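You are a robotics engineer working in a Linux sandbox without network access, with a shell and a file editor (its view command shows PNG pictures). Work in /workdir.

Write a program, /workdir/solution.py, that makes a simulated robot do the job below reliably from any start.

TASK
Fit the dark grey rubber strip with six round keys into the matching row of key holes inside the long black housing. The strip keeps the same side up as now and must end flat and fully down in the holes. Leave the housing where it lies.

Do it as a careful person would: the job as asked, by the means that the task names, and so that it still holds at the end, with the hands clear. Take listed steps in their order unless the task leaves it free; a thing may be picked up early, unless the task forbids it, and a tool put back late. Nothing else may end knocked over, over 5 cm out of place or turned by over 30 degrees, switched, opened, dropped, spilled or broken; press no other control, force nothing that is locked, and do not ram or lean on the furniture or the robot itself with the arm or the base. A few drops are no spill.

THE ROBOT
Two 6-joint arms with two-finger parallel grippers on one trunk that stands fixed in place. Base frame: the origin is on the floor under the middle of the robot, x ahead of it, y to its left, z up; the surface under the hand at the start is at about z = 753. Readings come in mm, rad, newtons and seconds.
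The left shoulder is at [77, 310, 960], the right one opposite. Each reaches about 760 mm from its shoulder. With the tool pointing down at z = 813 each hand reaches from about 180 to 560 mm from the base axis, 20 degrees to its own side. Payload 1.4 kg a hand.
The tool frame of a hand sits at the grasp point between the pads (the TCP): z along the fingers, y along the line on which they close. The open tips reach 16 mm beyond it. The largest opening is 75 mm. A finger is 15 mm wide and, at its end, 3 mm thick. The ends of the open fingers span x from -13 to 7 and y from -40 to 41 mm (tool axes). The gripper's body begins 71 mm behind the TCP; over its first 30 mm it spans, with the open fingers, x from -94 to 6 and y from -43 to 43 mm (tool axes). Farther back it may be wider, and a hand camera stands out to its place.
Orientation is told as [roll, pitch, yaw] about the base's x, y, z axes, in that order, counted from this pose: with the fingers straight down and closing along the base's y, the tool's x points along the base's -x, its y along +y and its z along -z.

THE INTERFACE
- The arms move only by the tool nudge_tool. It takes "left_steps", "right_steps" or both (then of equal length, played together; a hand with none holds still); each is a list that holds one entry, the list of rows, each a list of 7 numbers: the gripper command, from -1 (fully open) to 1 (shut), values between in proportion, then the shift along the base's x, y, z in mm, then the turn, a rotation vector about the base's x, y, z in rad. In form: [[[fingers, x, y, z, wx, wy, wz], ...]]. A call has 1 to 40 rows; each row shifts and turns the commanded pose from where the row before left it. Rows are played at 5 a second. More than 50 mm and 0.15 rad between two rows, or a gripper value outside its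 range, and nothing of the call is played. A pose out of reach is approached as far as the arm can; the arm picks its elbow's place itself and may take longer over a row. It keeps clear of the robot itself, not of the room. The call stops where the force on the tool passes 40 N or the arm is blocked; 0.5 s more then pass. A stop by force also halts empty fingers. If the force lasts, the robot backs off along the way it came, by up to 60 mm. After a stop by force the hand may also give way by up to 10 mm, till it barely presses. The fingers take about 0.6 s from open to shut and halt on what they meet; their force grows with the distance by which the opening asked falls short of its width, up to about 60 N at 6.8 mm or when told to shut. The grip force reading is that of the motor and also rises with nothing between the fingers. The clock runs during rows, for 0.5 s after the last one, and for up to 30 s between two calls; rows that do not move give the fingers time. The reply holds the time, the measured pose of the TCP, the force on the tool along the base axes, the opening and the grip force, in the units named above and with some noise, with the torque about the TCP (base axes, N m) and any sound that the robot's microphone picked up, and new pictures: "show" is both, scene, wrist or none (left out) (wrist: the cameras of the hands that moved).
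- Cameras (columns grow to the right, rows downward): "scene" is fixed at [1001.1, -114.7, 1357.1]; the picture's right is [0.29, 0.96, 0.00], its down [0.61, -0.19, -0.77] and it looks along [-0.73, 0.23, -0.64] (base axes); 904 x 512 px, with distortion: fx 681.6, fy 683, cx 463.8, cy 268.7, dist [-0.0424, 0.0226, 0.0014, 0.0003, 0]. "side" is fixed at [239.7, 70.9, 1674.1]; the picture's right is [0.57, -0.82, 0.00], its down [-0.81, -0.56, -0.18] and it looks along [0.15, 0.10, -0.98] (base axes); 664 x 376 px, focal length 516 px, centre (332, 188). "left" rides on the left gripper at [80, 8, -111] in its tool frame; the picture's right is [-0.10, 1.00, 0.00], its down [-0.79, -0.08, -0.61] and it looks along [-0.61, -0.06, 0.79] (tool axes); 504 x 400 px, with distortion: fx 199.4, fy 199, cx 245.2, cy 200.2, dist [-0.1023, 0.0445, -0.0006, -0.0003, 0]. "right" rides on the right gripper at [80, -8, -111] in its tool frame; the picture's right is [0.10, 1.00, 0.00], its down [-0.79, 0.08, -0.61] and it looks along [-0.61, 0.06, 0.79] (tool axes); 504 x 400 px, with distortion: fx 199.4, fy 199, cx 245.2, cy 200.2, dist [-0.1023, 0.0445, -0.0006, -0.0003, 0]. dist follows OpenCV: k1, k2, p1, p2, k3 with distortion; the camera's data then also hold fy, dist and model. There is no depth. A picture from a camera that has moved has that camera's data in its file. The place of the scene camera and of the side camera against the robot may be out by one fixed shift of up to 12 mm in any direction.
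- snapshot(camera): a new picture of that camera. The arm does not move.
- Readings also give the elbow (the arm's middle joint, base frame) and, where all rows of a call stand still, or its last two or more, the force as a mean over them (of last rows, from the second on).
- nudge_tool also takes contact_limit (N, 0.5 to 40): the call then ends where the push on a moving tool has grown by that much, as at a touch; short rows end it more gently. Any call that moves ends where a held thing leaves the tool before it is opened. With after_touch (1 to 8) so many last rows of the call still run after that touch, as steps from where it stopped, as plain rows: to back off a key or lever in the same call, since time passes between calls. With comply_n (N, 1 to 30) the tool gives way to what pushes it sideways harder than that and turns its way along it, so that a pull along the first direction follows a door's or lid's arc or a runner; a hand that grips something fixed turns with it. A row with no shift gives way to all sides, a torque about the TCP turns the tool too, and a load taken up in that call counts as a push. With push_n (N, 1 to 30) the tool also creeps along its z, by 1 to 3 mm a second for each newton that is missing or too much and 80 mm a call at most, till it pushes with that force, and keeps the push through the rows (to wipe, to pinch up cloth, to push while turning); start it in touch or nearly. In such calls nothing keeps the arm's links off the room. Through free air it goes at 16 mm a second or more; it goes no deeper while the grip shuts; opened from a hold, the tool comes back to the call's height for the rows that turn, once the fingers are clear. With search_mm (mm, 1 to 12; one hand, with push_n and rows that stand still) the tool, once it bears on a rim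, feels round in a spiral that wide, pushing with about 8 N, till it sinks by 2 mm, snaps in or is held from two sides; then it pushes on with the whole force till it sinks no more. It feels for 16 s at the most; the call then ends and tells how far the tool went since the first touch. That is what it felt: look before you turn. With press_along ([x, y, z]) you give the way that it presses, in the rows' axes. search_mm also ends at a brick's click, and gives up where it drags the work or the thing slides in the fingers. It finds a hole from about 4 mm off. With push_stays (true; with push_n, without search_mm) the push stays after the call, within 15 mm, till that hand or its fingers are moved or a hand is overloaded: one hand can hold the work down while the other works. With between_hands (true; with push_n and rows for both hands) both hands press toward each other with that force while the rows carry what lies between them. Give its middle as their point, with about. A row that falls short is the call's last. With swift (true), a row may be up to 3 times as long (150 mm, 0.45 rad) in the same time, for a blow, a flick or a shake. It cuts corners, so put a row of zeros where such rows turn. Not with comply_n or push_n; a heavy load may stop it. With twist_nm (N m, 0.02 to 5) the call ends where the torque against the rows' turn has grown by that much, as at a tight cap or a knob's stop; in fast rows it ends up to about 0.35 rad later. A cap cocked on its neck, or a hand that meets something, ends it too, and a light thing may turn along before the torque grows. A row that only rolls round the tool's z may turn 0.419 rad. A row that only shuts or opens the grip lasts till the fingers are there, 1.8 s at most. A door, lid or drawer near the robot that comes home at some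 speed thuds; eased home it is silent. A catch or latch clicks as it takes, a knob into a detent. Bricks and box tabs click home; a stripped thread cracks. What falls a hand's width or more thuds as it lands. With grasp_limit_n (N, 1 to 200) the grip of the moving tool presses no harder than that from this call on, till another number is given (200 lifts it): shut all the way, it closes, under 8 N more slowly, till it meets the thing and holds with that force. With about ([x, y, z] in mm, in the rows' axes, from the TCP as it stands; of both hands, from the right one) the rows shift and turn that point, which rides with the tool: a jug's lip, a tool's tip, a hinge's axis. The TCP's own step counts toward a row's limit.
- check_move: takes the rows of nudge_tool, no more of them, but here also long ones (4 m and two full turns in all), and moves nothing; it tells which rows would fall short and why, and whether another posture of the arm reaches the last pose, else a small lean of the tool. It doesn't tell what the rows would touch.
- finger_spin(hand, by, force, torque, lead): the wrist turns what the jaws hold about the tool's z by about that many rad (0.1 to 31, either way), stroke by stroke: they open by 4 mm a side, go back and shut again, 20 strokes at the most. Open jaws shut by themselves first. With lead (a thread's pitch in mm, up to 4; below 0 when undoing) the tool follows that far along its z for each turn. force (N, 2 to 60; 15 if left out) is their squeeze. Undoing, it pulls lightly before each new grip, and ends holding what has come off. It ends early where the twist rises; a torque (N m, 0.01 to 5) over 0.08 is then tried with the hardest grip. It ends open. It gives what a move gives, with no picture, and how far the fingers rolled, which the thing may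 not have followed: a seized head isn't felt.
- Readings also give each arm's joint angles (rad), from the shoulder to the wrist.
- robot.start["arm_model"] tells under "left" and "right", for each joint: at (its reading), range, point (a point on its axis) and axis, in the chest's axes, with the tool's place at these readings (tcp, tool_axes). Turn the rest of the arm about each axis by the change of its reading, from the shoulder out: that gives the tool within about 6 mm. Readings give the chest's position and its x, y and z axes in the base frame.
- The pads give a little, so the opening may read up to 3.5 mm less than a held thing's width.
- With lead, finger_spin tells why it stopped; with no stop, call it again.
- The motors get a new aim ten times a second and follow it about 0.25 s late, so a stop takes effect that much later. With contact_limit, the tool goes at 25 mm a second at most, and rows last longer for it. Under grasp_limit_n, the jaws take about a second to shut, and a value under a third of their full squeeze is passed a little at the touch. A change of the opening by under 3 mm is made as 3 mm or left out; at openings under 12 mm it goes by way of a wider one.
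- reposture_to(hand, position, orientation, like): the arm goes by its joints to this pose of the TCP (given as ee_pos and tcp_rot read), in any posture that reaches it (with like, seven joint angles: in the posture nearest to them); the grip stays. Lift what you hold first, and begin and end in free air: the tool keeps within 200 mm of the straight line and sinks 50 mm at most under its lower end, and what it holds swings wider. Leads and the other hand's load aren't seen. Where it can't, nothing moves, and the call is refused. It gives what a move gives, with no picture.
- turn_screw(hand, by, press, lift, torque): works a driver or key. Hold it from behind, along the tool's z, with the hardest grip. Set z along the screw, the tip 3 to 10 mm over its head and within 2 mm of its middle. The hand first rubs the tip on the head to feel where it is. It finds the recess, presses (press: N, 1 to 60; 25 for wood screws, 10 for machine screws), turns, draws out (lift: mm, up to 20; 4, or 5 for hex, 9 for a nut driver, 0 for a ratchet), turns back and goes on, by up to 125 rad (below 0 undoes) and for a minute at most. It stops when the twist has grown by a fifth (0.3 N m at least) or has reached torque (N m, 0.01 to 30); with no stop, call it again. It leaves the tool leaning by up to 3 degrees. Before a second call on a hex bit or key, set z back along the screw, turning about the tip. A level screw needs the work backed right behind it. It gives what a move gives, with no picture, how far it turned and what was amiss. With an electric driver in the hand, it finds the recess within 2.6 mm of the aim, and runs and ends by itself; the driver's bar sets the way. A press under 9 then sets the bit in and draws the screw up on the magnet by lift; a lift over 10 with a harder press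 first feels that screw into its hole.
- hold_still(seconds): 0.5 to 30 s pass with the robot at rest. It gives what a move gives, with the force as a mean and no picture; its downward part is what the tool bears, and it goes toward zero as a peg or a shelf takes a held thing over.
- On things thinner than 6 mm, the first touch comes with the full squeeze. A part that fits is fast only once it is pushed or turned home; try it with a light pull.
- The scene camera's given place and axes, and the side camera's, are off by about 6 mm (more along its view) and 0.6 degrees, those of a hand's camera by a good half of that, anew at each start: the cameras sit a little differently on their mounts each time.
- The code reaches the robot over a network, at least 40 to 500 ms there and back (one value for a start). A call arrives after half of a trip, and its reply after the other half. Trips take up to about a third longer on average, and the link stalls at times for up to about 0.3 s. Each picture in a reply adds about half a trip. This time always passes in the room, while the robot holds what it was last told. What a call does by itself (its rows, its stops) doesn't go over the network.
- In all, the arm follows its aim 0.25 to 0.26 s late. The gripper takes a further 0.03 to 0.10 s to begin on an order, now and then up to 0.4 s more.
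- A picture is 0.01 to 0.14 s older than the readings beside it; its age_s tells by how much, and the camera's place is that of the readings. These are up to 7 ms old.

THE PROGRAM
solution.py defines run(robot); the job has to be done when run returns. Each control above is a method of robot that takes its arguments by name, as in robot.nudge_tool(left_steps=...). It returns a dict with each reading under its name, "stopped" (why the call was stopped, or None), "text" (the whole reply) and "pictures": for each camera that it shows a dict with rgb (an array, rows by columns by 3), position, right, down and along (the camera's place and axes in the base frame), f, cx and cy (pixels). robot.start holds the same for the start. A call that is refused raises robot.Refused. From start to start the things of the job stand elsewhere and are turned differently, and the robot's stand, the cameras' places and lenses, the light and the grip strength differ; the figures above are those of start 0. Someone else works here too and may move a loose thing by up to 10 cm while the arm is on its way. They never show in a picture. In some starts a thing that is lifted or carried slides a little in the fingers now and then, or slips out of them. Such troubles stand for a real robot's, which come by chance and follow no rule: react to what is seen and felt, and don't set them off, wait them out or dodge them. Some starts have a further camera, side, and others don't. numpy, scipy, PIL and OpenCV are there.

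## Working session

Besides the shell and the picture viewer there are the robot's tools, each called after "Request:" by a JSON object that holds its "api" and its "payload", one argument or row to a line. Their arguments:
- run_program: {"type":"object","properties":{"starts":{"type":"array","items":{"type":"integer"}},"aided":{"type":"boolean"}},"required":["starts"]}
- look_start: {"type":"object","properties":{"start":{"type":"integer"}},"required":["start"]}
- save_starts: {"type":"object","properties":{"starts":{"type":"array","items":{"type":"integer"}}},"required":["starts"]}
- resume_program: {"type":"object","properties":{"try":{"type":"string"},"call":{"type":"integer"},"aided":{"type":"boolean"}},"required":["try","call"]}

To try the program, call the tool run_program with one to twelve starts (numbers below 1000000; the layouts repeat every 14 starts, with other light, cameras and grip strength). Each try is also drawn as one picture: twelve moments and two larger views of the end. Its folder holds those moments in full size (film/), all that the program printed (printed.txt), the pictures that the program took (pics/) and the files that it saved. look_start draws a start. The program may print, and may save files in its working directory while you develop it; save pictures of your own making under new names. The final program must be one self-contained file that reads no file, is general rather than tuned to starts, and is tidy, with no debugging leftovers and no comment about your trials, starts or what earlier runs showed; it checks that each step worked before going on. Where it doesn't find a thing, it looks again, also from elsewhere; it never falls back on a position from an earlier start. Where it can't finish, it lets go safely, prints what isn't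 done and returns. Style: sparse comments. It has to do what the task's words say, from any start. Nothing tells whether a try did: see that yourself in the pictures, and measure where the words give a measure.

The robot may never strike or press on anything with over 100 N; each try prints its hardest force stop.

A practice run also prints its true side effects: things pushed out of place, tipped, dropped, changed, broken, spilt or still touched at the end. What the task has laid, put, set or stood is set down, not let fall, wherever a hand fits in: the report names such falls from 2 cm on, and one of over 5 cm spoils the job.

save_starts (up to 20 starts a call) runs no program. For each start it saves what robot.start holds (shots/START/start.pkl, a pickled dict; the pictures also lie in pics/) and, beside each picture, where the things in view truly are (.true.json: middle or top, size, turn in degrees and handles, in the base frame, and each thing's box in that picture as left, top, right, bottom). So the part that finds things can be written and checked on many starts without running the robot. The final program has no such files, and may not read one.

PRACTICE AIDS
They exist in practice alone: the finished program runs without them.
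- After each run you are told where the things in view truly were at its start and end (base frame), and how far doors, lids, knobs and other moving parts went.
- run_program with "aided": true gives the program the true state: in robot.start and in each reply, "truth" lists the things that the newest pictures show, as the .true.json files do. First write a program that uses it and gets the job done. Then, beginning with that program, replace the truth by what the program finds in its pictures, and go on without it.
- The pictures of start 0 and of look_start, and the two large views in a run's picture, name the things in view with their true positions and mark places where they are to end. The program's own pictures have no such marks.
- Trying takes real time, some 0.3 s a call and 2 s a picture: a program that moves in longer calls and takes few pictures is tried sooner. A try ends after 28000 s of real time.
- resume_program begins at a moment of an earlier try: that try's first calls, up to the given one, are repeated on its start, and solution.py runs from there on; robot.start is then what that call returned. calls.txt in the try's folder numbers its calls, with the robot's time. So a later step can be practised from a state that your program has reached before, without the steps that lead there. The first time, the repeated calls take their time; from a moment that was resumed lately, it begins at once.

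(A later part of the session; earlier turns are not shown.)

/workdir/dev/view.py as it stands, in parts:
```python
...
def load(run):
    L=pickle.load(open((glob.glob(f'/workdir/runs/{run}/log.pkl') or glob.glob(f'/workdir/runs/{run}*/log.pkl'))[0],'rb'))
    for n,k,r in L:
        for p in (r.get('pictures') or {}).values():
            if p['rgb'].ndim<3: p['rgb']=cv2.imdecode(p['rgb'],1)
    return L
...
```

Request:
{"api": "run_program", "payload": {
  "starts": [70001,70002,70003,70004,70005,70006,70007,70008,70009,70010,70011,70012]
}}

```text
start 70001: the program ran to its end; ended at 178 s after 105 calls; force stops 0; side effects: none; picture: runs/054_start70001/film.png
truly, at the start (base frame, mm): silicone key strip middle [423.0, 28.0, 757.0], turned 18.0 degrees; key holes top [435.0, -105.0, 755.0], turned 167.0 degrees; lot card middle [366.0, -250.0, 761.0], turned -90.0 degrees; inspection stamp middle [400.0, 185.0, 792.0], turned 0.0 degrees; key strip tray middle [490.0, -250.0, 771.0], turned -92.0 degrees; panel housing middle [440.0, -84.0, 768.0], turned 167.0 degrees; circuit board middle [414.0, -407.0, 793.0], turned -135.0 degrees; circuit board middle [461.0, -396.0, 765.0], turned -149.0 degrees; circuit board middle [429.0, -399.0, 766.0], turned -105.0 degrees; circuit board middle [473.0, -404.0, 784.0], turned -115.0 degrees; circuit board middle [416.0, -426.0, 783.0], turned -93.0 degrees; circuit board middle [496.0, -401.0, 772.0], turned 94.0 degrees; ink pad middle [535.0, 192.0, 761.0], turned -90.0 degrees; circuit board middle [443.0, -449.0, 774.0], turned -126.0 degrees; circuit board middle [549.0, -396.0, 771.0], turned -84.0 degrees; circuit board middle [478.0, -469.0, 774.0], turned -139.0 degrees
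truly, at the end (base frame, mm): silicone key strip middle [435.0, -107.0, 760.0], turned -13.0 degrees; key holes top [435.0, -106.0, 755.0], turned 167.0 degrees; circuit board middle [414.0, -407.0, 793.0], turned -135.0 degrees; circuit board middle [416.0, -426.0, 783.0], turned -93.0 degrees; circuit board middle [429.0, -399.0, 766.0], turned -105.0 degrees; circuit board middle [443.0, -449.0, 774.0], turned -126.0 degrees; lot card middle [366.0, -250.0, 761.0], turned -90.0 degrees; circuit board middle [461.0, -396.0, 765.0], turned -149.0 degrees; circuit board middle [473.0, -404.0, 784.0], turned -115.0 degrees; circuit board middle [478.0, -469.0, 774.0], turned -139.0 degrees; circuit board middle [496.0, -401.0, 772.0], turned 94.0 degrees; circuit board middle [501.0, -475.0, 776.0], turned -115.0 degrees; inspection stamp middle [400.0, 185.0, 792.0], turned 0.0 degrees; key strip tray middle [490.0, -250.0, 771.0], turned -92.0 degrees; circuit board middle [528.0, -476.0, 777.0], turned -142.0 degrees; circuit board middle [549.0, -396.0, 771.0], turned -84.0 degrees
The strip is seated.

start 70002: the program ran to its end; ended at 111 s after 67 calls; force stops 0; side effects: none; picture: runs/054_start70002/film.png
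truly, at the start (base frame, mm): silicone key strip middle [392.0, 53.0, 757.0], turned -49.0 degrees; key holes top [392.0, -78.0, 755.0], turned 4.0 degrees; inspection stamp middle [350.0, 185.0, 792.0], turned 0.0 degrees; ink pad middle [485.0, 192.0, 761.0], turned -90.0 degrees; panel housing middle [394.0, -99.0, 768.0], turned 4.0 degrees; lot card middle [316.0, -250.0, 761.0], turned -90.0 degrees; tester mains plug middle [645.0, 238.0, 819.0], turned 0.0 degrees; key strip tray middle [440.0, -250.0, 771.0], turned -92.0 degrees; green tested bin middle [650.0, 20.0, 783.0], turned -91.0 degrees; circuit board middle [651.0, 20.0, 762.0], turned -3.0 degrees; circuit board middle [364.0, -407.0, 793.0], turned -135.0 degrees; supply mains plug middle [745.0, 238.0, 819.0], turned 0.0 degrees; circuit board middle [379.0, -399.0, 766.0], turned -105.0 degrees; circuit board middle [411.0, -396.0, 765.0], turned -149.0 degrees; circuit board middle [366.0, -426.0, 783.0], turned -93.0 degrees; red reject bin middle [650.0, -105.0, 783.0], turned -89.0 degrees
truly, at the end (base frame, mm): silicone key strip middle [393.0, -71.0, 760.0], turned 1.0 degrees; key holes top [393.0, -71.0, 755.0], turned 1.0 degrees; circuit board middle [364.0, -407.0, 793.0], turned -135.0 degrees; circuit board middle [366.0, -426.0, 783.0], turned -93.0 degrees; circuit board middle [379.0, -399.0, 766.0], turned -105.0 degrees; circuit board middle [393.0, -449.0, 774.0], turned -126.0 degrees; circuit board middle [423.0, -404.0, 784.0], turned -115.0 degrees; circuit board middle [411.0, -396.0, 765.0], turned -149.0 degrees; circuit board middle [402.0, -473.0, 776.0], turned -39.0 degrees; circuit board middle [428.0, -469.0, 774.0], turned -139.0 degrees; lot card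 middle [316.0, -250.0, 761.0], turned -90.0 degrees; circuit board middle [446.0, -401.0, 772.0], turned 94.0 degrees; circuit board middle [451.0, -475.0, 776.0], turned -115.0 degrees; circuit board middle [478.0, -476.0, 777.0], turned -142.0 degrees; inspection stamp middle [350.0, 185.0, 792.0], turned 0.0 degrees; circuit board middle [499.0, -396.0, 771.0], turned -84.0 degrees
The strip is seated.

start 70003: the program ran to its end; ended at 107 s after 70 calls; force stops 0; side effects: none; picture: runs/054_start70003/film.png
truly, at the start (base frame, mm): silicone key strip middle [449.0, 76.0, 757.0], turned -167.0 degrees; key holes top [441.0, -61.0, 755.0], turned -171.0 degrees; inspection stamp middle [400.0, 185.0, 792.0], turned 0.0 degrees; lot card middle [366.0, -250.0, 761.0], turned -90.0 degrees; panel housing middle [437.0, -40.0, 768.0], turned -171.0 degrees; ink pad middle [535.0, 192.0, 761.0], turned -90.0 degrees; key strip tray middle [490.0, -250.0, 771.0], turned -92.0 degrees; circuit board middle [414.0, -407.0, 793.0], turned -135.0 degrees; circuit board middle [429.0, -399.0, 766.0], turned -105.0 degrees; circuit board middle [461.0, -396.0, 765.0], turned -149.0 degrees; tester mains plug middle [695.0, 238.0, 819.0], turned 0.0 degrees; circuit board middle [416.0, -426.0, 783.0], turned -93.0 degrees; circuit board middle [473.0, -404.0, 784.0], turned -115.0 degrees; circuit board middle [496.0, -401.0, 772.0], turned 94.0 degrees; circuit board middle [443.0, -449.0, 774.0], turned -126.0 degrees; circuit board middle [549.0, -396.0, 771.0], turned -84.0 degrees
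truly, at the end (base frame, mm): silicone key strip middle [442.0, -64.0, 760.0], turned -171.0 degrees; key holes top [441.0, -65.0, 755.0], turned -171.0 degrees; circuit board middle [414.0, -407.0, 793.0], turned -135.0 degrees; circuit board middle [416.0, -426.0, 783.0], turned -93.0 degrees; circuit board middle [429.0, -399.0, 766.0], turned -105.0 degrees; circuit board middle [443.0, -449.0, 774.0], turned -126.0 degrees; lot card middle [366.0, -250.0, 761.0], turned -90.0 degrees; circuit board middle [461.0, -396.0, 765.0], turned -149.0 degrees; circuit board middle [473.0, -404.0, 784.0], turned -115.0 degrees; circuit board middle [452.0, -473.0, 776.0], turned -39.0 degrees; circuit board middle [478.0, -469.0, 774.0], turned -139.0 degrees; circuit board middle [496.0, -401.0, 772.0], turned 94.0 degrees; circuit board middle [501.0, -475.0, 776.0], turned -115.0 degrees; inspection stamp middle [400.0, 185.0, 792.0], turned 0.0 degrees; circuit board middle [528.0, -476.0, 777.0], turned -142.0 degrees; key strip tray middle [490.0, -250.0, 771.0], turned -92.0 degrees
The strip is seated.

start 70004: the program ran to its end; ended at 226 s after 163 calls; force stops 0; side effects: none; picture: runs/054_start70004/film.png
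truly, at the start (base frame, mm): silicone key strip middle [462.0, 70.0, 757.0], turned 150.0 degrees; key holes top [414.0, -43.0, 755.0], turned -14.0 degrees; inspection stamp middle [350.0, 185.0, 792.0], turned 0.0 degrees; panel housing middle [409.0, -63.0, 768.0], turned -14.0 degrees; ink pad middle [485.0, 192.0, 761.0], turned -90.0 degrees; lot card middle [316.0, -250.0, 761.0], turned -90.0 degrees; key strip tray middle [440.0, -250.0, 771.0], turned -92.0 degrees; tester mains plug middle [645.0, 238.0, 819.0], turned 0.0 degrees; circuit board middle [364.0, -407.0, 793.0], turned -135.0 degrees; green tested bin middle [650.0, 20.0, 783.0], turned -91.0 degrees; circuit board middle [411.0, -396.0, 765.0], turned -149.0 degrees; circuit board middle [379.0, -399.0, 766.0], turned -105.0 degrees; circuit board middle [651.0, 20.0, 762.0], turned -3.0 degrees; circuit board middle [446.0, -401.0, 772.0], turned 94.0 degrees; circuit board middle [423.0, -404.0, 784.0], turned -115.0 degrees; red reject bin middle [650.0, -105.0, 783.0], turned -89.0 degrees
truly, at the end (base frame, mm): silicone key strip middle [411.0, -40.0, 760.0], turned 165.0 degrees; key holes top [412.0, -40.0, 755.0], turned -15.0 degrees; circuit board middle [364.0, -407.0, 793.0], turned -135.0 degrees; circuit board middle [366.0, -426.0, 783.0], turned -93.0 degrees; circuit board middle [379.0, -399.0, 766.0], turned -105.0 degrees; circuit board middle [393.0, -449.0, 774.0], turned -126.0 degrees; circuit board middle [423.0, -404.0, 784.0], turned -115.0 degrees; circuit board middle [411.0, -396.0, 765.0], turned -149.0 degrees; circuit board middle [428.0, -469.0, 774.0], turned -139.0 degrees; lot card middle [316.0, -250.0, 761.0], turned -90.0 degrees; circuit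 board middle [446.0, -401.0, 772.0], turned 94.0 degrees; circuit board middle [451.0, -475.0, 776.0], turned -115.0 degrees; inspection stamp middle [350.0, 185.0, 792.0], turned 0.0 degrees; circuit board middle [478.0, -476.0, 777.0], turned -142.0 degrees; key strip tray middle [440.0, -250.0, 771.0], turned -92.0 degrees; circuit board middle [499.0, -396.0, 771.0], turned -84.0 degrees
The strip is seated.

start 70005: the program ran to its end; ended at 237 s after 167 calls; force stops 0; side effects: none; picture: runs/054_start70005/film.png
truly, at the start (base frame, mm): silicone key strip middle [428.0, 99.0, 757.0], turned 132.0 degrees; key holes top [499.0, -22.0, 755.0], turned 3.0 degrees; inspection stamp middle [450.0, 185.0, 792.0], turned 0.0 degrees; lot card middle [416.0, -250.0, 761.0], turned -90.0 degrees; panel housing middle [500.0, -43.0, 768.0], turned 3.0 degrees; ink pad middle [585.0, 192.0, 761.0], turned -90.0 degrees; key strip tray middle [540.0, -250.0, 771.0], turned -92.0 degrees; circuit board middle [464.0, -407.0, 793.0], turned -135.0 degrees; circuit board middle [480.0, -399.0, 766.0], turned -105.0 degrees; circuit board middle [511.0, -396.0, 765.0], turned -149.0 degrees; circuit board middle [466.0, -426.0, 783.0], turned -93.0 degrees; circuit board middle [523.0, -404.0, 784.0], turned -115.0 degrees; circuit board middle [546.0, -401.0, 772.0], turned 94.0 degrees; tester mains plug middle [745.0, 238.0, 819.0], turned 0.0 degrees; circuit board middle [493.0, -449.0, 774.0], turned -126.0 degrees
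truly, at the end (base frame, mm): silicone key strip middle [497.0, -22.0, 760.0], turned -178.0 degrees; key holes top [497.0, -22.0, 755.0], turned 2.0 degrees; circuit board middle [464.0, -407.0, 793.0], turned -135.0 degrees; circuit board middle [466.0, -426.0, 783.0], turned -93.0 degrees; lot card middle [416.0, -250.0, 761.0], turned -90.0 degrees; circuit board middle [480.0, -399.0, 766.0], turned -105.0 degrees; circuit board middle [493.0, -449.0, 774.0], turned -126.0 degrees; circuit board middle [511.0, -396.0, 765.0], turned -149.0 degrees; circuit board middle [523.0, -404.0, 784.0], turned -115.0 degrees; inspection stamp middle [450.0, 185.0, 792.0], turned 0.0 degrees; circuit board middle [528.0, -469.0, 774.0], turned -139.0 degrees; circuit board middle [546.0, -401.0, 772.0], turned 94.0 degrees; circuit board middle [551.0, -475.0, 776.0], turned -115.0 degrees; key strip tray middle [540.0, -250.0, 771.0], turned -92.0 degrees; circuit board middle [578.0, -476.0, 777.0], turned -142.0 degrees; circuit board middle [599.0, -396.0, 771.0], turned -84.0 degrees
The strip is seated.

start 70006: the program ran to its end; ended at 267 s after 157 calls; force stops 0; side effects: none; picture: runs/054_start70006/film.png
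truly, at the start (base frame, mm): silicone key strip middle [511.0, 132.0, 757.0], turned 0.0 degrees; key holes top [489.0, -9.0, 755.0], turned 5.0 degrees; inspection stamp middle [450.0, 235.0, 792.0], turned 0.0 degrees; ink pad middle [585.0, 242.0, 761.0], turned -90.0 degrees; lot card middle [416.0, -200.0, 761.0], turned -90.0 degrees; panel housing middle [491.0, -30.0, 768.0], turned 5.0 degrees; key strip tray middle [540.0, -200.0, 771.0], turned -92.0 degrees; tester mains plug middle [745.0, 288.0, 819.0], turned 0.0 degrees; circuit board middle [464.0, -357.0, 793.0], turned -135.0 degrees; circuit board middle [466.0, -376.0, 783.0], turned -93.0 degrees; circuit board middle [479.0, -349.0, 766.0], turned -105.0 degrees; circuit board middle [511.0, -346.0, 765.0], turned -149.0 degrees; circuit board middle [523.0, -354.0, 784.0], turned -115.0 degrees; green tested bin middle [750.0, 70.0, 783.0], turned -91.0 degrees; circuit board middle [546.0, -351.0, 772.0], turned 94.0 degrees
truly, at the end (base frame, mm): silicone key strip middle [488.0, -9.0, 760.0], turned 5.0 degrees; key holes top [489.0, -8.0, 755.0], turned 5.0 degrees; circuit board middle [464.0, -357.0, 793.0], turned -135.0 degrees; circuit board middle [466.0, -376.0, 783.0], turned -93.0 degrees; circuit board middle [479.0, -349.0, 766.0], turned -105.0 degrees; circuit board middle [493.0, -399.0, 774.0], turned -126.0 degrees; lot card middle [416.0, -200.0, 761.0], turned -90.0 degrees; circuit board middle [511.0, -346.0, 765.0], turned -149.0 degrees; circuit board middle [523.0, -354.0, 784.0], turned -115.0 degrees; inspection stamp middle [450.0, 235.0, 792.0], turned 0.0 degrees; circuit board middle [528.0, -419.0, 774.0], turned -139.0 degrees; circuit board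 middle [546.0, -351.0, 772.0], turned 94.0 degrees; circuit board middle [551.0, -425.0, 776.0], turned -115.0 degrees; circuit board middle [578.0, -426.0, 777.0], turned -142.0 degrees; key strip tray middle [540.0, -200.0, 771.0], turned -92.0 degrees; circuit board middle [599.0, -346.0, 771.0], turned -84.0 degrees
The strip is seated.

start 70007: the program ran to its end; ended at 115 s after 88 calls; force stops 0; side effects: none; picture: runs/054_start70007/film.png
truly, at the start (base frame, mm): silicone key strip middle [477.0, -11.0, 757.0], turned -142.0 degrees; key holes top [420.0, -88.0, 755.0], turned 0.0 degrees; inspection stamp middle [350.0, 135.0, 792.0], turned 0.0 degrees; panel housing middle [420.0, -109.0, 768.0], turned 0.0 degrees; key strip tray middle [440.0, -300.0, 771.0], turned -92.0 degrees; lot card middle [316.0, -300.0, 761.0], turned -90.0 degrees; ink pad middle [485.0, 142.0, 761.0], turned -90.0 degrees; circuit board middle [364.0, -457.0, 793.0], turned -135.0 degrees; circuit board middle [411.0, -446.0, 765.0], turned -149.0 degrees; circuit board middle [446.0, -451.0, 772.0], turned 94.0 degrees; circuit board middle [423.0, -454.0, 784.0], turned -115.0 degrees; circuit board middle [379.0, -449.0, 766.0], turned -105.0 degrees; red reject bin middle [650.0, -155.0, 783.0], turned -89.0 degrees; circuit board middle [366.0, -476.0, 783.0], turned -93.0 degrees; circuit board middle [499.0, -446.0, 771.0], turned -84.0 degrees; circuit board middle [649.0, -156.0, 762.0], turned 3.0 degrees
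truly, at the end (base frame, mm): silicone key strip middle [419.0, -84.0, 760.0], turned 180.0 degrees; key holes top [420.0, -84.0, 755.0], turned 0.0 degrees; circuit board middle [364.0, -457.0, 793.0], turned -135.0 degrees; circuit board middle [366.0, -476.0, 783.0], turned -93.0 degrees; lot card middle [316.0, -300.0, 761.0], turned -90.0 degrees; circuit board middle [379.0, -449.0, 766.0], turned -105.0 degrees; circuit board middle [411.0, -446.0, 765.0], turned -149.0 degrees; circuit board middle [423.0, -454.0, 784.0], turned -115.0 degrees; circuit board middle [393.0, -499.0, 774.0], turned -126.0 degrees; circuit board middle [402.0, -523.0, 776.0], turned -39.0 degrees; circuit board middle [446.0, -451.0, 772.0], turned 94.0 degrees; circuit board middle [428.0, -519.0, 774.0], turned -139.0 degrees; key strip tray middle [440.0, -300.0, 771.0], turned -92.0 degrees; circuit board middle [451.0, -525.0, 776.0], turned -115.0 degrees; circuit board middle [478.0, -526.0, 777.0], turned -142.0 degrees; circuit board middle [499.0, -446.0, 771.0], turned -84.0 degrees
truly, parts that move: tester lid turns from 0 (shut) to 100 (open) degrees: -0 at the start, -0 to -0 on the way, -0 at the end
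The strip is seated.

start 70008: the program ran to its end; ended at 180 s after 122 calls; force stops 0; side effects: none; picture: runs/054_start70008/film.png
truly, at the start (base frame, mm): silicone key strip middle [471.0, 68.0, 757.0], turned 28.0 degrees; key holes top [433.0, -50.0, 755.0], turned 9.0 degrees; inspection stamp middle [400.0, 185.0, 792.0], turned 0.0 degrees; lot card middle [366.0, -250.0, 761.0], turned -90.0 degrees; panel housing middle [436.0, -71.0, 768.0], turned 9.0 degrees; key strip tray middle [490.0, -250.0, 771.0], turned -92.0 degrees; ink pad middle [535.0, 192.0, 761.0], turned -90.0 degrees; circuit board middle [414.0, -407.0, 793.0], turned -135.0 degrees; circuit board middle [429.0, -399.0, 766.0], turned -105.0 degrees; circuit board middle [461.0, -396.0, 765.0], turned -149.0 degrees; circuit board middle [416.0, -426.0, 783.0], turned -93.0 degrees; circuit board middle [473.0, -404.0, 784.0], turned -115.0 degrees; circuit board middle [496.0, -401.0, 772.0], turned 94.0 degrees; circuit board middle [443.0, -449.0, 774.0], turned -126.0 degrees; circuit board middle [549.0, -396.0, 771.0], turned -84.0 degrees; circuit board middle [478.0, -469.0, 774.0], turned -139.0 degrees
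truly, at the end (base frame, mm): silicone key strip middle [433.0, -47.0, 760.0], turned 8.0 degrees; key holes top [432.0, -47.0, 755.0], turned 8.0 degrees; circuit board middle [414.0, -407.0, 793.0], turned -135.0 degrees; circuit board middle [416.0, -426.0, 783.0], turned -93.0 degrees; circuit board middle [429.0, -399.0, 766.0], turned -105.0 degrees; circuit board middle [443.0, -449.0, 774.0], turned -126.0 degrees; lot card middle [366.0, -250.0, 761.0], turned -90.0 degrees; circuit board middle [461.0, -396.0, 765.0], turned -149.0 degrees; circuit board middle [473.0, -404.0, 784.0], turned -115.0 degrees; circuit board middle [452.0, -473.0, 776.0], turned -39.0 degrees; circuit board middle [478.0, -469.0, 774.0], turned -139.0 degrees; circuit board middle [496.0, -401.0, 772.0], turned 94.0 degrees; inspection stamp middle [400.0, 185.0, 792.0], turned 0.0 degrees; circuit board middle [501.0, -475.0, 776.0], turned -115.0 degrees; circuit board middle [528.0, -476.0, 777.0], turned -142.0 degrees; key strip tray middle [490.0, -250.0, 771.0], turned -92.0 degrees
The strip is seated.

start 70009: the program ran to its end; ended at 206 s after 136 calls; force stops 0; side effects: none; picture: runs/054_start70009/film.png
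truly, at the start (base frame, mm): silicone key strip middle [417.0, 6.0, 757.0], turned -23.0 degrees; key holes top [413.0, -82.0, 755.0], turned -8.0 degrees; lot card middle [316.0, -250.0, 761.0], turned -90.0 degrees; panel housing middle [410.0, -103.0, 768.0], turned -8.0 degrees; key strip tray middle [440.0, -250.0, 771.0], turned -92.0 degrees; inspection stamp middle [350.0, 185.0, 792.0], turned 0.0 degrees; circuit board middle [364.0, -407.0, 793.0], turned -135.0 degrees; circuit board middle [411.0, -396.0, 765.0], turned -149.0 degrees; circuit board middle [379.0, -399.0, 766.0], turned -105.0 degrees; circuit board middle [366.0, -426.0, 783.0], turned -93.0 degrees; circuit board middle [423.0, -404.0, 784.0], turned -115.0 degrees; circuit board middle [446.0, -401.0, 772.0], turned 94.0 degrees; ink pad middle [485.0, 192.0, 761.0], turned -90.0 degrees; circuit board middle [393.0, -449.0, 774.0], turned -126.0 degrees; circuit board middle [499.0, -396.0, 771.0], turned -84.0 degrees; circuit board middle [428.0, -469.0, 774.0], turned -139.0 degrees
truly, at the end (base frame, mm): silicone key strip middle [413.0, -83.0, 760.0], turned -8.0 degrees; key holes top [412.0, -82.0, 755.0], turned -8.0 degrees; circuit board middle [364.0, -407.0, 793.0], turned -135.0 degrees; circuit board middle [366.0, -426.0, 783.0], turned -93.0 degrees; circuit board middle [379.0, -399.0, 766.0], turned -105.0 degrees; circuit board middle [393.0, -449.0, 774.0], turned -126.0 degrees; circuit board middle [423.0, -404.0, 784.0], turned -115.0 degrees; circuit board middle [411.0, -396.0, 765.0], turned -149.0 degrees; circuit board middle [402.0, -473.0, 776.0], turned -39.0 degrees; lot card middle [316.0, -250.0, 761.0], turned -90.0 degrees; circuit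 board middle [428.0, -469.0, 774.0], turned -139.0 degrees; circuit board middle [446.0, -401.0, 772.0], turned 94.0 degrees; circuit board middle [451.0, -475.0, 776.0], turned -115.0 degrees; circuit board middle [478.0, -476.0, 777.0], turned -142.0 degrees; key strip tray middle [440.0, -250.0, 771.0], turned -92.0 degrees; circuit board middle [499.0, -396.0, 771.0], turned -84.0 degrees
truly, parts that move: tester lid turns from 0 (shut) to 100 (open) degrees: -0 at the start, -0 to -0 on the way, -0 at the end
The strip is seated.

start 70010: the program ran to its end; ended at 251 s after 155 calls; force stops 0; side effects: none; picture: runs/054_start70010/film.png
truly, at the start (base frame, mm): silicone key strip middle [473.0, 105.0, 757.0], turned -121.0 degrees; key holes top [487.0, 2.0, 755.0], turned 6.0 degrees; inspection stamp middle [450.0, 235.0, 792.0], turned 0.0 degrees; lot card middle [416.0, -200.0, 761.0], turned -90.0 degrees; panel housing middle [489.0, -19.0, 768.0], turned 6.0 degrees; key strip tray middle [540.0, -200.0, 771.0], turned -92.0 degrees; ink pad middle [585.0, 242.0, 761.0], turned -90.0 degrees; circuit board middle [464.0, -357.0, 793.0], turned -135.0 degrees; circuit board middle [479.0, -349.0, 766.0], turned -105.0 degrees; circuit board middle [466.0, -376.0, 783.0], turned -93.0 degrees; circuit board middle [511.0, -346.0, 765.0], turned -149.0 degrees; circuit board middle [523.0, -354.0, 784.0], turned -115.0 degrees; circuit board middle [546.0, -351.0, 772.0], turned 94.0 degrees; circuit board middle [493.0, -399.0, 774.0], turned -126.0 degrees; circuit board middle [599.0, -346.0, 771.0], turned -84.0 degrees; circuit board middle [528.0, -419.0, 774.0], turned -139.0 degrees
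truly, at the end (base frame, mm): silicone key strip middle [486.0, 2.0, 760.0], turned -174.0 degrees; key holes top [486.0, 3.0, 755.0], turned 6.0 degrees; circuit board middle [464.0, -357.0, 793.0], turned -135.0 degrees; circuit board middle [466.0, -376.0, 783.0], turned -93.0 degrees; circuit board middle [493.0, -399.0, 774.0], turned -126.0 degrees; circuit board middle [479.0, -349.0, 766.0], turned -105.0 degrees; inspection stamp middle [450.0, 235.0, 792.0], turned 0.0 degrees; circuit board middle [511.0, -346.0, 765.0], turned -149.0 degrees; circuit board middle [523.0, -354.0, 784.0], turned -115.0 degrees; lot card middle [416.0, -200.0, 761.0], turned -90.0 degrees; circuit board middle [528.0, -419.0, 774.0], turned -139.0 degrees; circuit board middle [551.0, -425.0, 776.0], turned -115.0 degrees; circuit board middle [546.0, -351.0, 772.0], turned 94.0 degrees; circuit board middle [578.0, -426.0, 777.0], turned -142.0 degrees; ink pad middle [585.0, 242.0, 761.0], turned -90.0 degrees; circuit board middle [599.0, -346.0, 771.0], turned -84.0 degrees
The strip is seated.

start 70011: the program ran to its end; ended at 87 s after 66 calls; force stops 0; side effects: none; picture: runs/054_start70011/film.png
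truly, at the start (base frame, mm): silicone key strip middle [343.0, 102.0, 757.0], turned 25.0 degrees; key holes top [420.0, 12.0, 755.0], turned 0.0 degrees; inspection stamp middle [350.0, 235.0, 792.0], turned 0.0 degrees; lot card middle [316.0, -200.0, 761.0], turned -90.0 degrees; panel housing middle [420.0, -9.0, 768.0], turned 0.0 degrees; ink pad middle [485.0, 242.0, 761.0], turned -90.0 degrees; key strip tray middle [440.0, -200.0, 771.0], turned -92.0 degrees; circuit board middle [364.0, -357.0, 793.0], turned -135.0 degrees; circuit board middle [411.0, -346.0, 765.0], turned -149.0 degrees; circuit board middle [379.0, -349.0, 766.0], turned -105.0 degrees; tester mains plug middle [645.0, 288.0, 819.0], turned 0.0 degrees; circuit board middle [423.0, -354.0, 784.0], turned -115.0 degrees; circuit board middle [446.0, -351.0, 772.0], turned 94.0 degrees; circuit board middle [366.0, -376.0, 783.0], turned -93.0 degrees; green tested bin middle [650.0, 70.0, 783.0], turned -91.0 degrees; circuit board middle [499.0, -346.0, 771.0], turned -84.0 degrees
truly, at the end (base frame, mm): silicone key strip middle [421.0, 12.0, 760.0], turned 1.0 degrees; key holes top [420.0, 13.0, 755.0], turned 0.0 degrees; circuit board middle [364.0, -357.0, 793.0], turned -135.0 degrees; circuit board middle [366.0, -376.0, 783.0], turned -93.0 degrees; circuit board middle [393.0, -399.0, 774.0], turned -126.0 degrees; circuit board middle [379.0, -349.0, 766.0], turned -105.0 degrees; circuit board middle [402.0, -423.0, 776.0], turned -39.0 degrees; circuit board middle [423.0, -354.0, 784.0], turned -115.0 degrees; circuit board middle [428.0, -419.0, 774.0], turned -139.0 degrees; circuit board middle [411.0, -346.0, 765.0], turned -149.0 degrees; inspection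 stamp middle [350.0, 235.0, 792.0], turned 0.0 degrees; circuit board middle [451.0, -425.0, 776.0], turned -115.0 degrees; circuit board middle [446.0, -351.0, 772.0], turned 94.0 degrees; circuit board middle [478.0, -426.0, 777.0], turned -142.0 degrees; lot card middle [316.0, -200.0, 761.0], turned -90.0 degrees; circuit board middle [499.0, -346.0, 771.0], turned -84.0 degrees
The strip is seated.

start 70012: the program ran to its end; ended at 218 s after 155 calls; force stops 0; side effects: none; picture: runs/054_start70012/film.png
truly, at the start (base frame, mm): silicone key strip middle [473.0, 63.0, 757.0], turned -147.0 degrees; key holes top [493.0, -117.0, 755.0], turned 163.0 degrees; lot card middle [416.0, -250.0, 761.0], turned -90.0 degrees; panel housing middle [499.0, -97.0, 768.0], turned 163.0 degrees; key strip tray middle [540.0, -250.0, 771.0], turned -92.0 degrees; circuit board middle [464.0, -407.0, 793.0], turned -135.0 degrees; circuit board middle [479.0, -399.0, 766.0], turned -105.0 degrees; circuit board middle [466.0, -426.0, 783.0], turned -93.0 degrees; inspection stamp middle [450.0, 185.0, 792.0], turned 0.0 degrees; circuit board middle [511.0, -396.0, 765.0], turned -149.0 degrees; circuit board middle [523.0, -404.0, 784.0], turned -115.0 degrees; circuit board middle [546.0, -401.0, 772.0], turned 94.0 degrees; circuit board middle [493.0, -449.0, 774.0], turned -126.0 degrees; ink pad middle [585.0, 192.0, 761.0], turned -90.0 degrees; circuit board middle [528.0, -469.0, 774.0], turned -139.0 degrees; circuit board middle [599.0, -396.0, 771.0], turned -84.0 degrees
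truly, at the end (base frame, mm): silicone key strip middle [492.0, -117.0, 760.0], turned 163.0 degrees; key holes top [492.0, -118.0, 755.0], turned 163.0 degrees; circuit board middle [464.0, -407.0, 793.0], turned -135.0 degrees; circuit board middle [466.0, -426.0, 783.0], turned -93.0 degrees; lot card middle [416.0, -250.0, 761.0], turned -90.0 degrees; circuit board middle [479.0, -399.0, 766.0], turned -105.0 degrees; circuit board middle [493.0, -449.0, 774.0], turned -126.0 degrees; circuit board middle [511.0, -396.0, 765.0], turned -149.0 degrees; circuit board middle [523.0, -404.0, 784.0], turned -115.0 degrees; inspection stamp middle [450.0, 185.0, 792.0], turned 0.0 degrees; circuit board middle [528.0, -469.0, 774.0], turned -139.0 degrees; circuit board middle [546.0, -401.0, 772.0], turned 94.0 degrees; circuit board middle [551.0, -475.0, 776.0], turned -115.0 degrees; key strip tray middle [540.0, -250.0, 771.0], turned -92.0 degrees; circuit board middle [578.0, -476.0, 777.0], turned -142.0 degrees; circuit board middle [599.0, -396.0, 771.0], turned -84.0 degrees
The strip is seated.
```

View /workdir/runs/054_start70004/film.png

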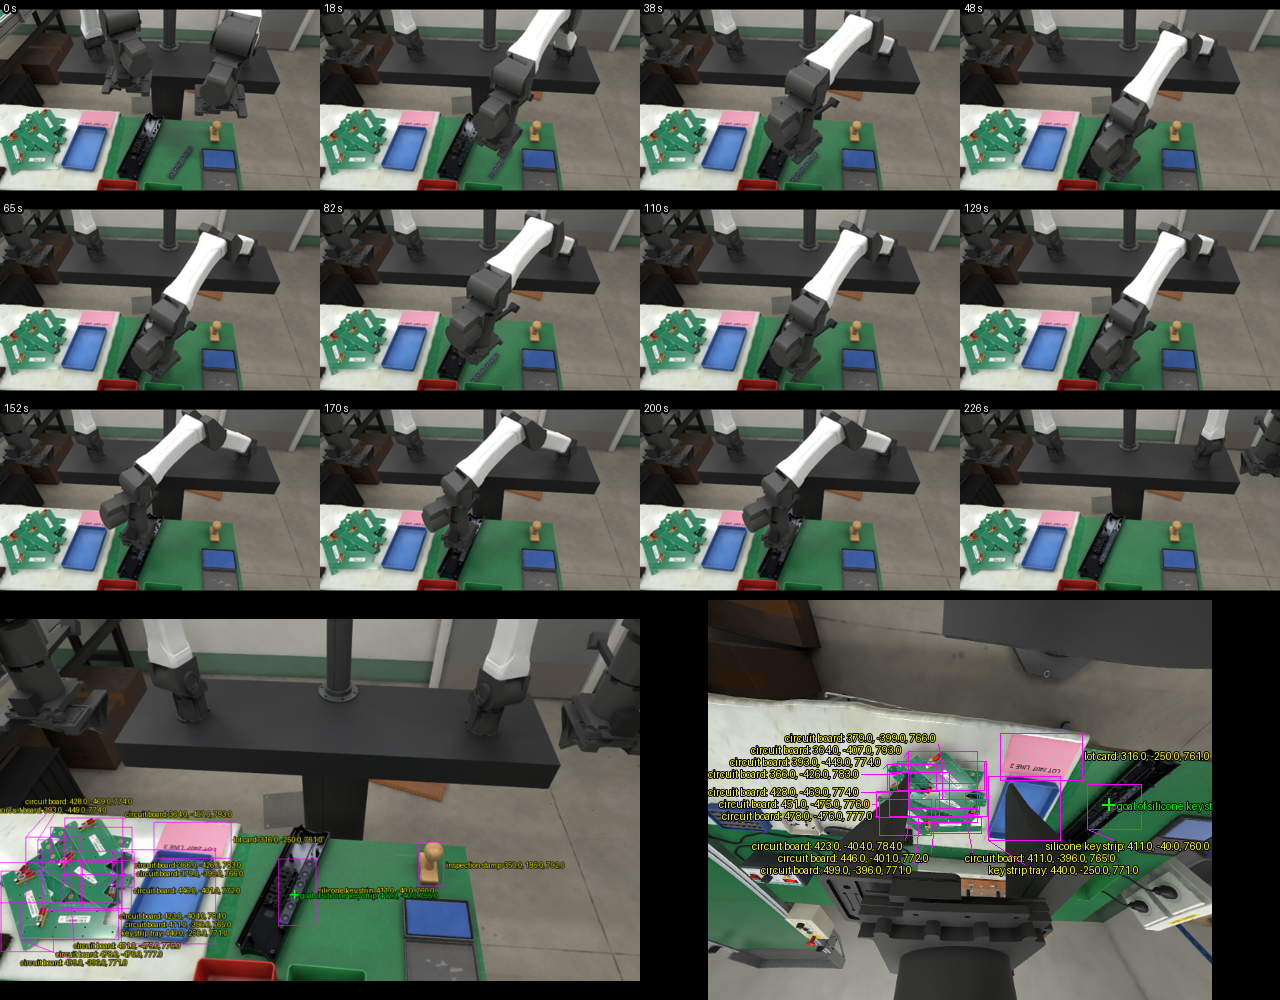

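```bash
cd /workdir; for d in runs/054_*; do echo $d $(grep -v -E '(nudge_tool|snapshot)$' $d/calls.txt | head -3); done; ls runs/054_start70004 runs/054_start70004/film; ls runs/054_start70004/pics | head -8; ls runs/054_start70004/pics | wc -l
```

```text
runs/054_start70001
runs/054_start70002
runs/054_start70003
runs/054_start70004
runs/054_start70005
runs/054_start70006
runs/054_start70007
runs/054_start70008
runs/054_start70009
runs/054_start70010
runs/054_start70011
runs/054_start70012
runs/054_start70004:
calls.txt
film
film.png
pics
printed.txt
solution.py

runs/054_start70004/film:
00_0s.png
01_18s.png
02_38s.png
03_48s.png
04_65s.png
05_82s.png
06_110s.png
07_129s.png
08_152s.png
09_170s.png
10_200s.png
11_226s.png
000_left.json
000_left.png
000_right.json
000_right.png
000_scene.json
000_scene.png
000_side.json
000_side.png
140
```

```bash
cd /workdir; cat > dev/last.py <<'E'
import sys,glob,json,cv2,numpy as np,os
ims=[]
for d in sorted(glob.glob(f'/workdir/runs/{sys.argv[1]}_*')):
    fs=sorted(f for f in glob.glob(d+'/pics/*.png') if 'left' in f[-10:] or 'right' in f[-10:])
    im=cv2.imread(fs[-1])[0:330,130:380]; im=(255*(im/255.)**0.7).astype(np.uint8)
    cv2.putText(im,d.split('start')[1],(3,14),0,.5,(0,255,255)); ims.append(im)
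    o=''; prev=None
    for f in fs[2:]:
        j=json.load(open(f[:-3]+'json')); z=j['position'][2]; s=f.split('_')[-1][0]
        if z>935 and (prev is None or prev<=935 or True): o+=' %s%s^%d'%(s,int(os.path.basename(f)[:3]),z-760)
        else: o+='.'
        prev=z
    print(d.split('start')[1],o)
while len(ims)%6: ims.append(ims[0]*0)
cv2.imwrite('/tmp/v.png',np.vstack([np.hstack(ims[i:i+6]) for i in range(0,len(ims),6)]))
E
python dev/last.py 054
```

```text
70001  r6^212. r11^195 r14^199..........................................
70002  r6^213. r11^206 r14^212.....................
70003  l6^208. l11^198 l14^212.....................
70004  l6^201. l11^190 l14^201. l20^178 l23^178 l26^200 l27^200........... l73^179. l79^201.........................................
70005  r10^200. r15^189 l22^184.. l37^204..... l77^182 l80^183 r86^204.........................................
70006  r9^210. r15^187 l22^184. l27^175 l33^210.. l42^181 l45^180 l52^201..... l89^184 l93^185 r98^184..................................
70007  r6^202. r11^191 r13^197................................
70008  r10^214. r15^197 l21^189.. l33^214..... l74^185 l77^185 r83^208.....................
70009  r6^212. r11^202 r14^210. r20^181 r22^182 r23^182 l31^191. l37^182 l43^211..... l83^184 l86^189 r92^214........................
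70010  r10^192. r15^180 l22^183. l28^177 l35^206..... l75^188 l78^186 r84^199.....................................
70011  l6^213. l11^205 l15^218...................
70012  r9^214. r14^202 l20^184. l26^178 l32^204..... l73^184 l76^183 r82^209 r83^209...................................
```

View /tmp/v.png

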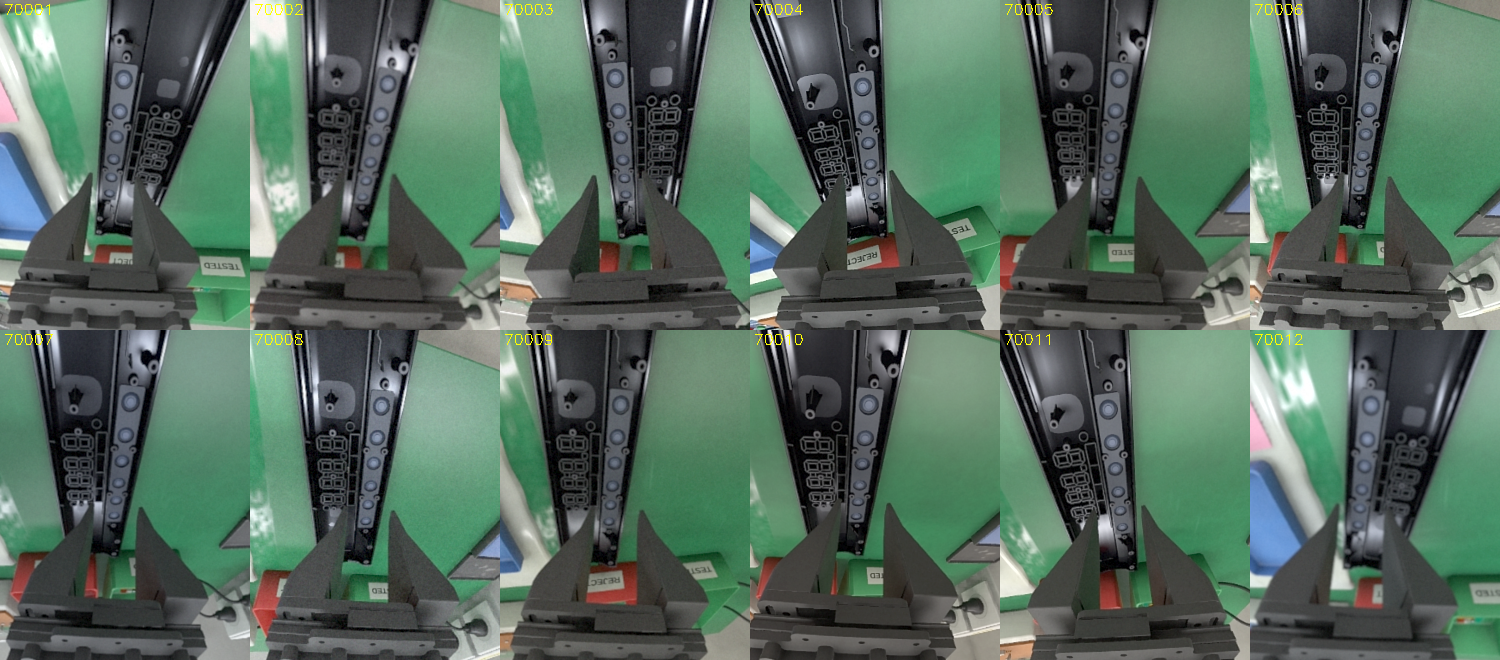

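```bash
cd /workdir; cat > dev/pv.py <<'E'
import sys,glob,json,cv2,numpy as np,os
a,b=map(int,sys.argv[2:4]); ims=[]
for f in sorted(glob.glob(f'/workdir/runs/{sys.argv[1]}/pics/*.png')):
    n=os.path.basename(f)
    if a<=int(n[:3])<=b and ('left' in n or 'right' in n):
        im=cv2.imread(f)[0:300,150:360]; im=(255*(im/255.)**0.7).astype(np.uint8)
        cv2.putText(im,n[:5]+' z%d'%json.load(open(f[:-3]+'json'))['position'][2],(3,14),0,.5,(0,255,255)); ims.append(im)
ims=ims[-14:]
while len(ims)%7: ims.append(ims[0]*0)
cv2.imwrite('/tmp/v.png',np.vstack([np.hstack(ims[i:i+7]) for i in range(0,len(ims),7)]))
E
python dev/pv.py 054_start70004 28 74
```

```text
(no output)
```

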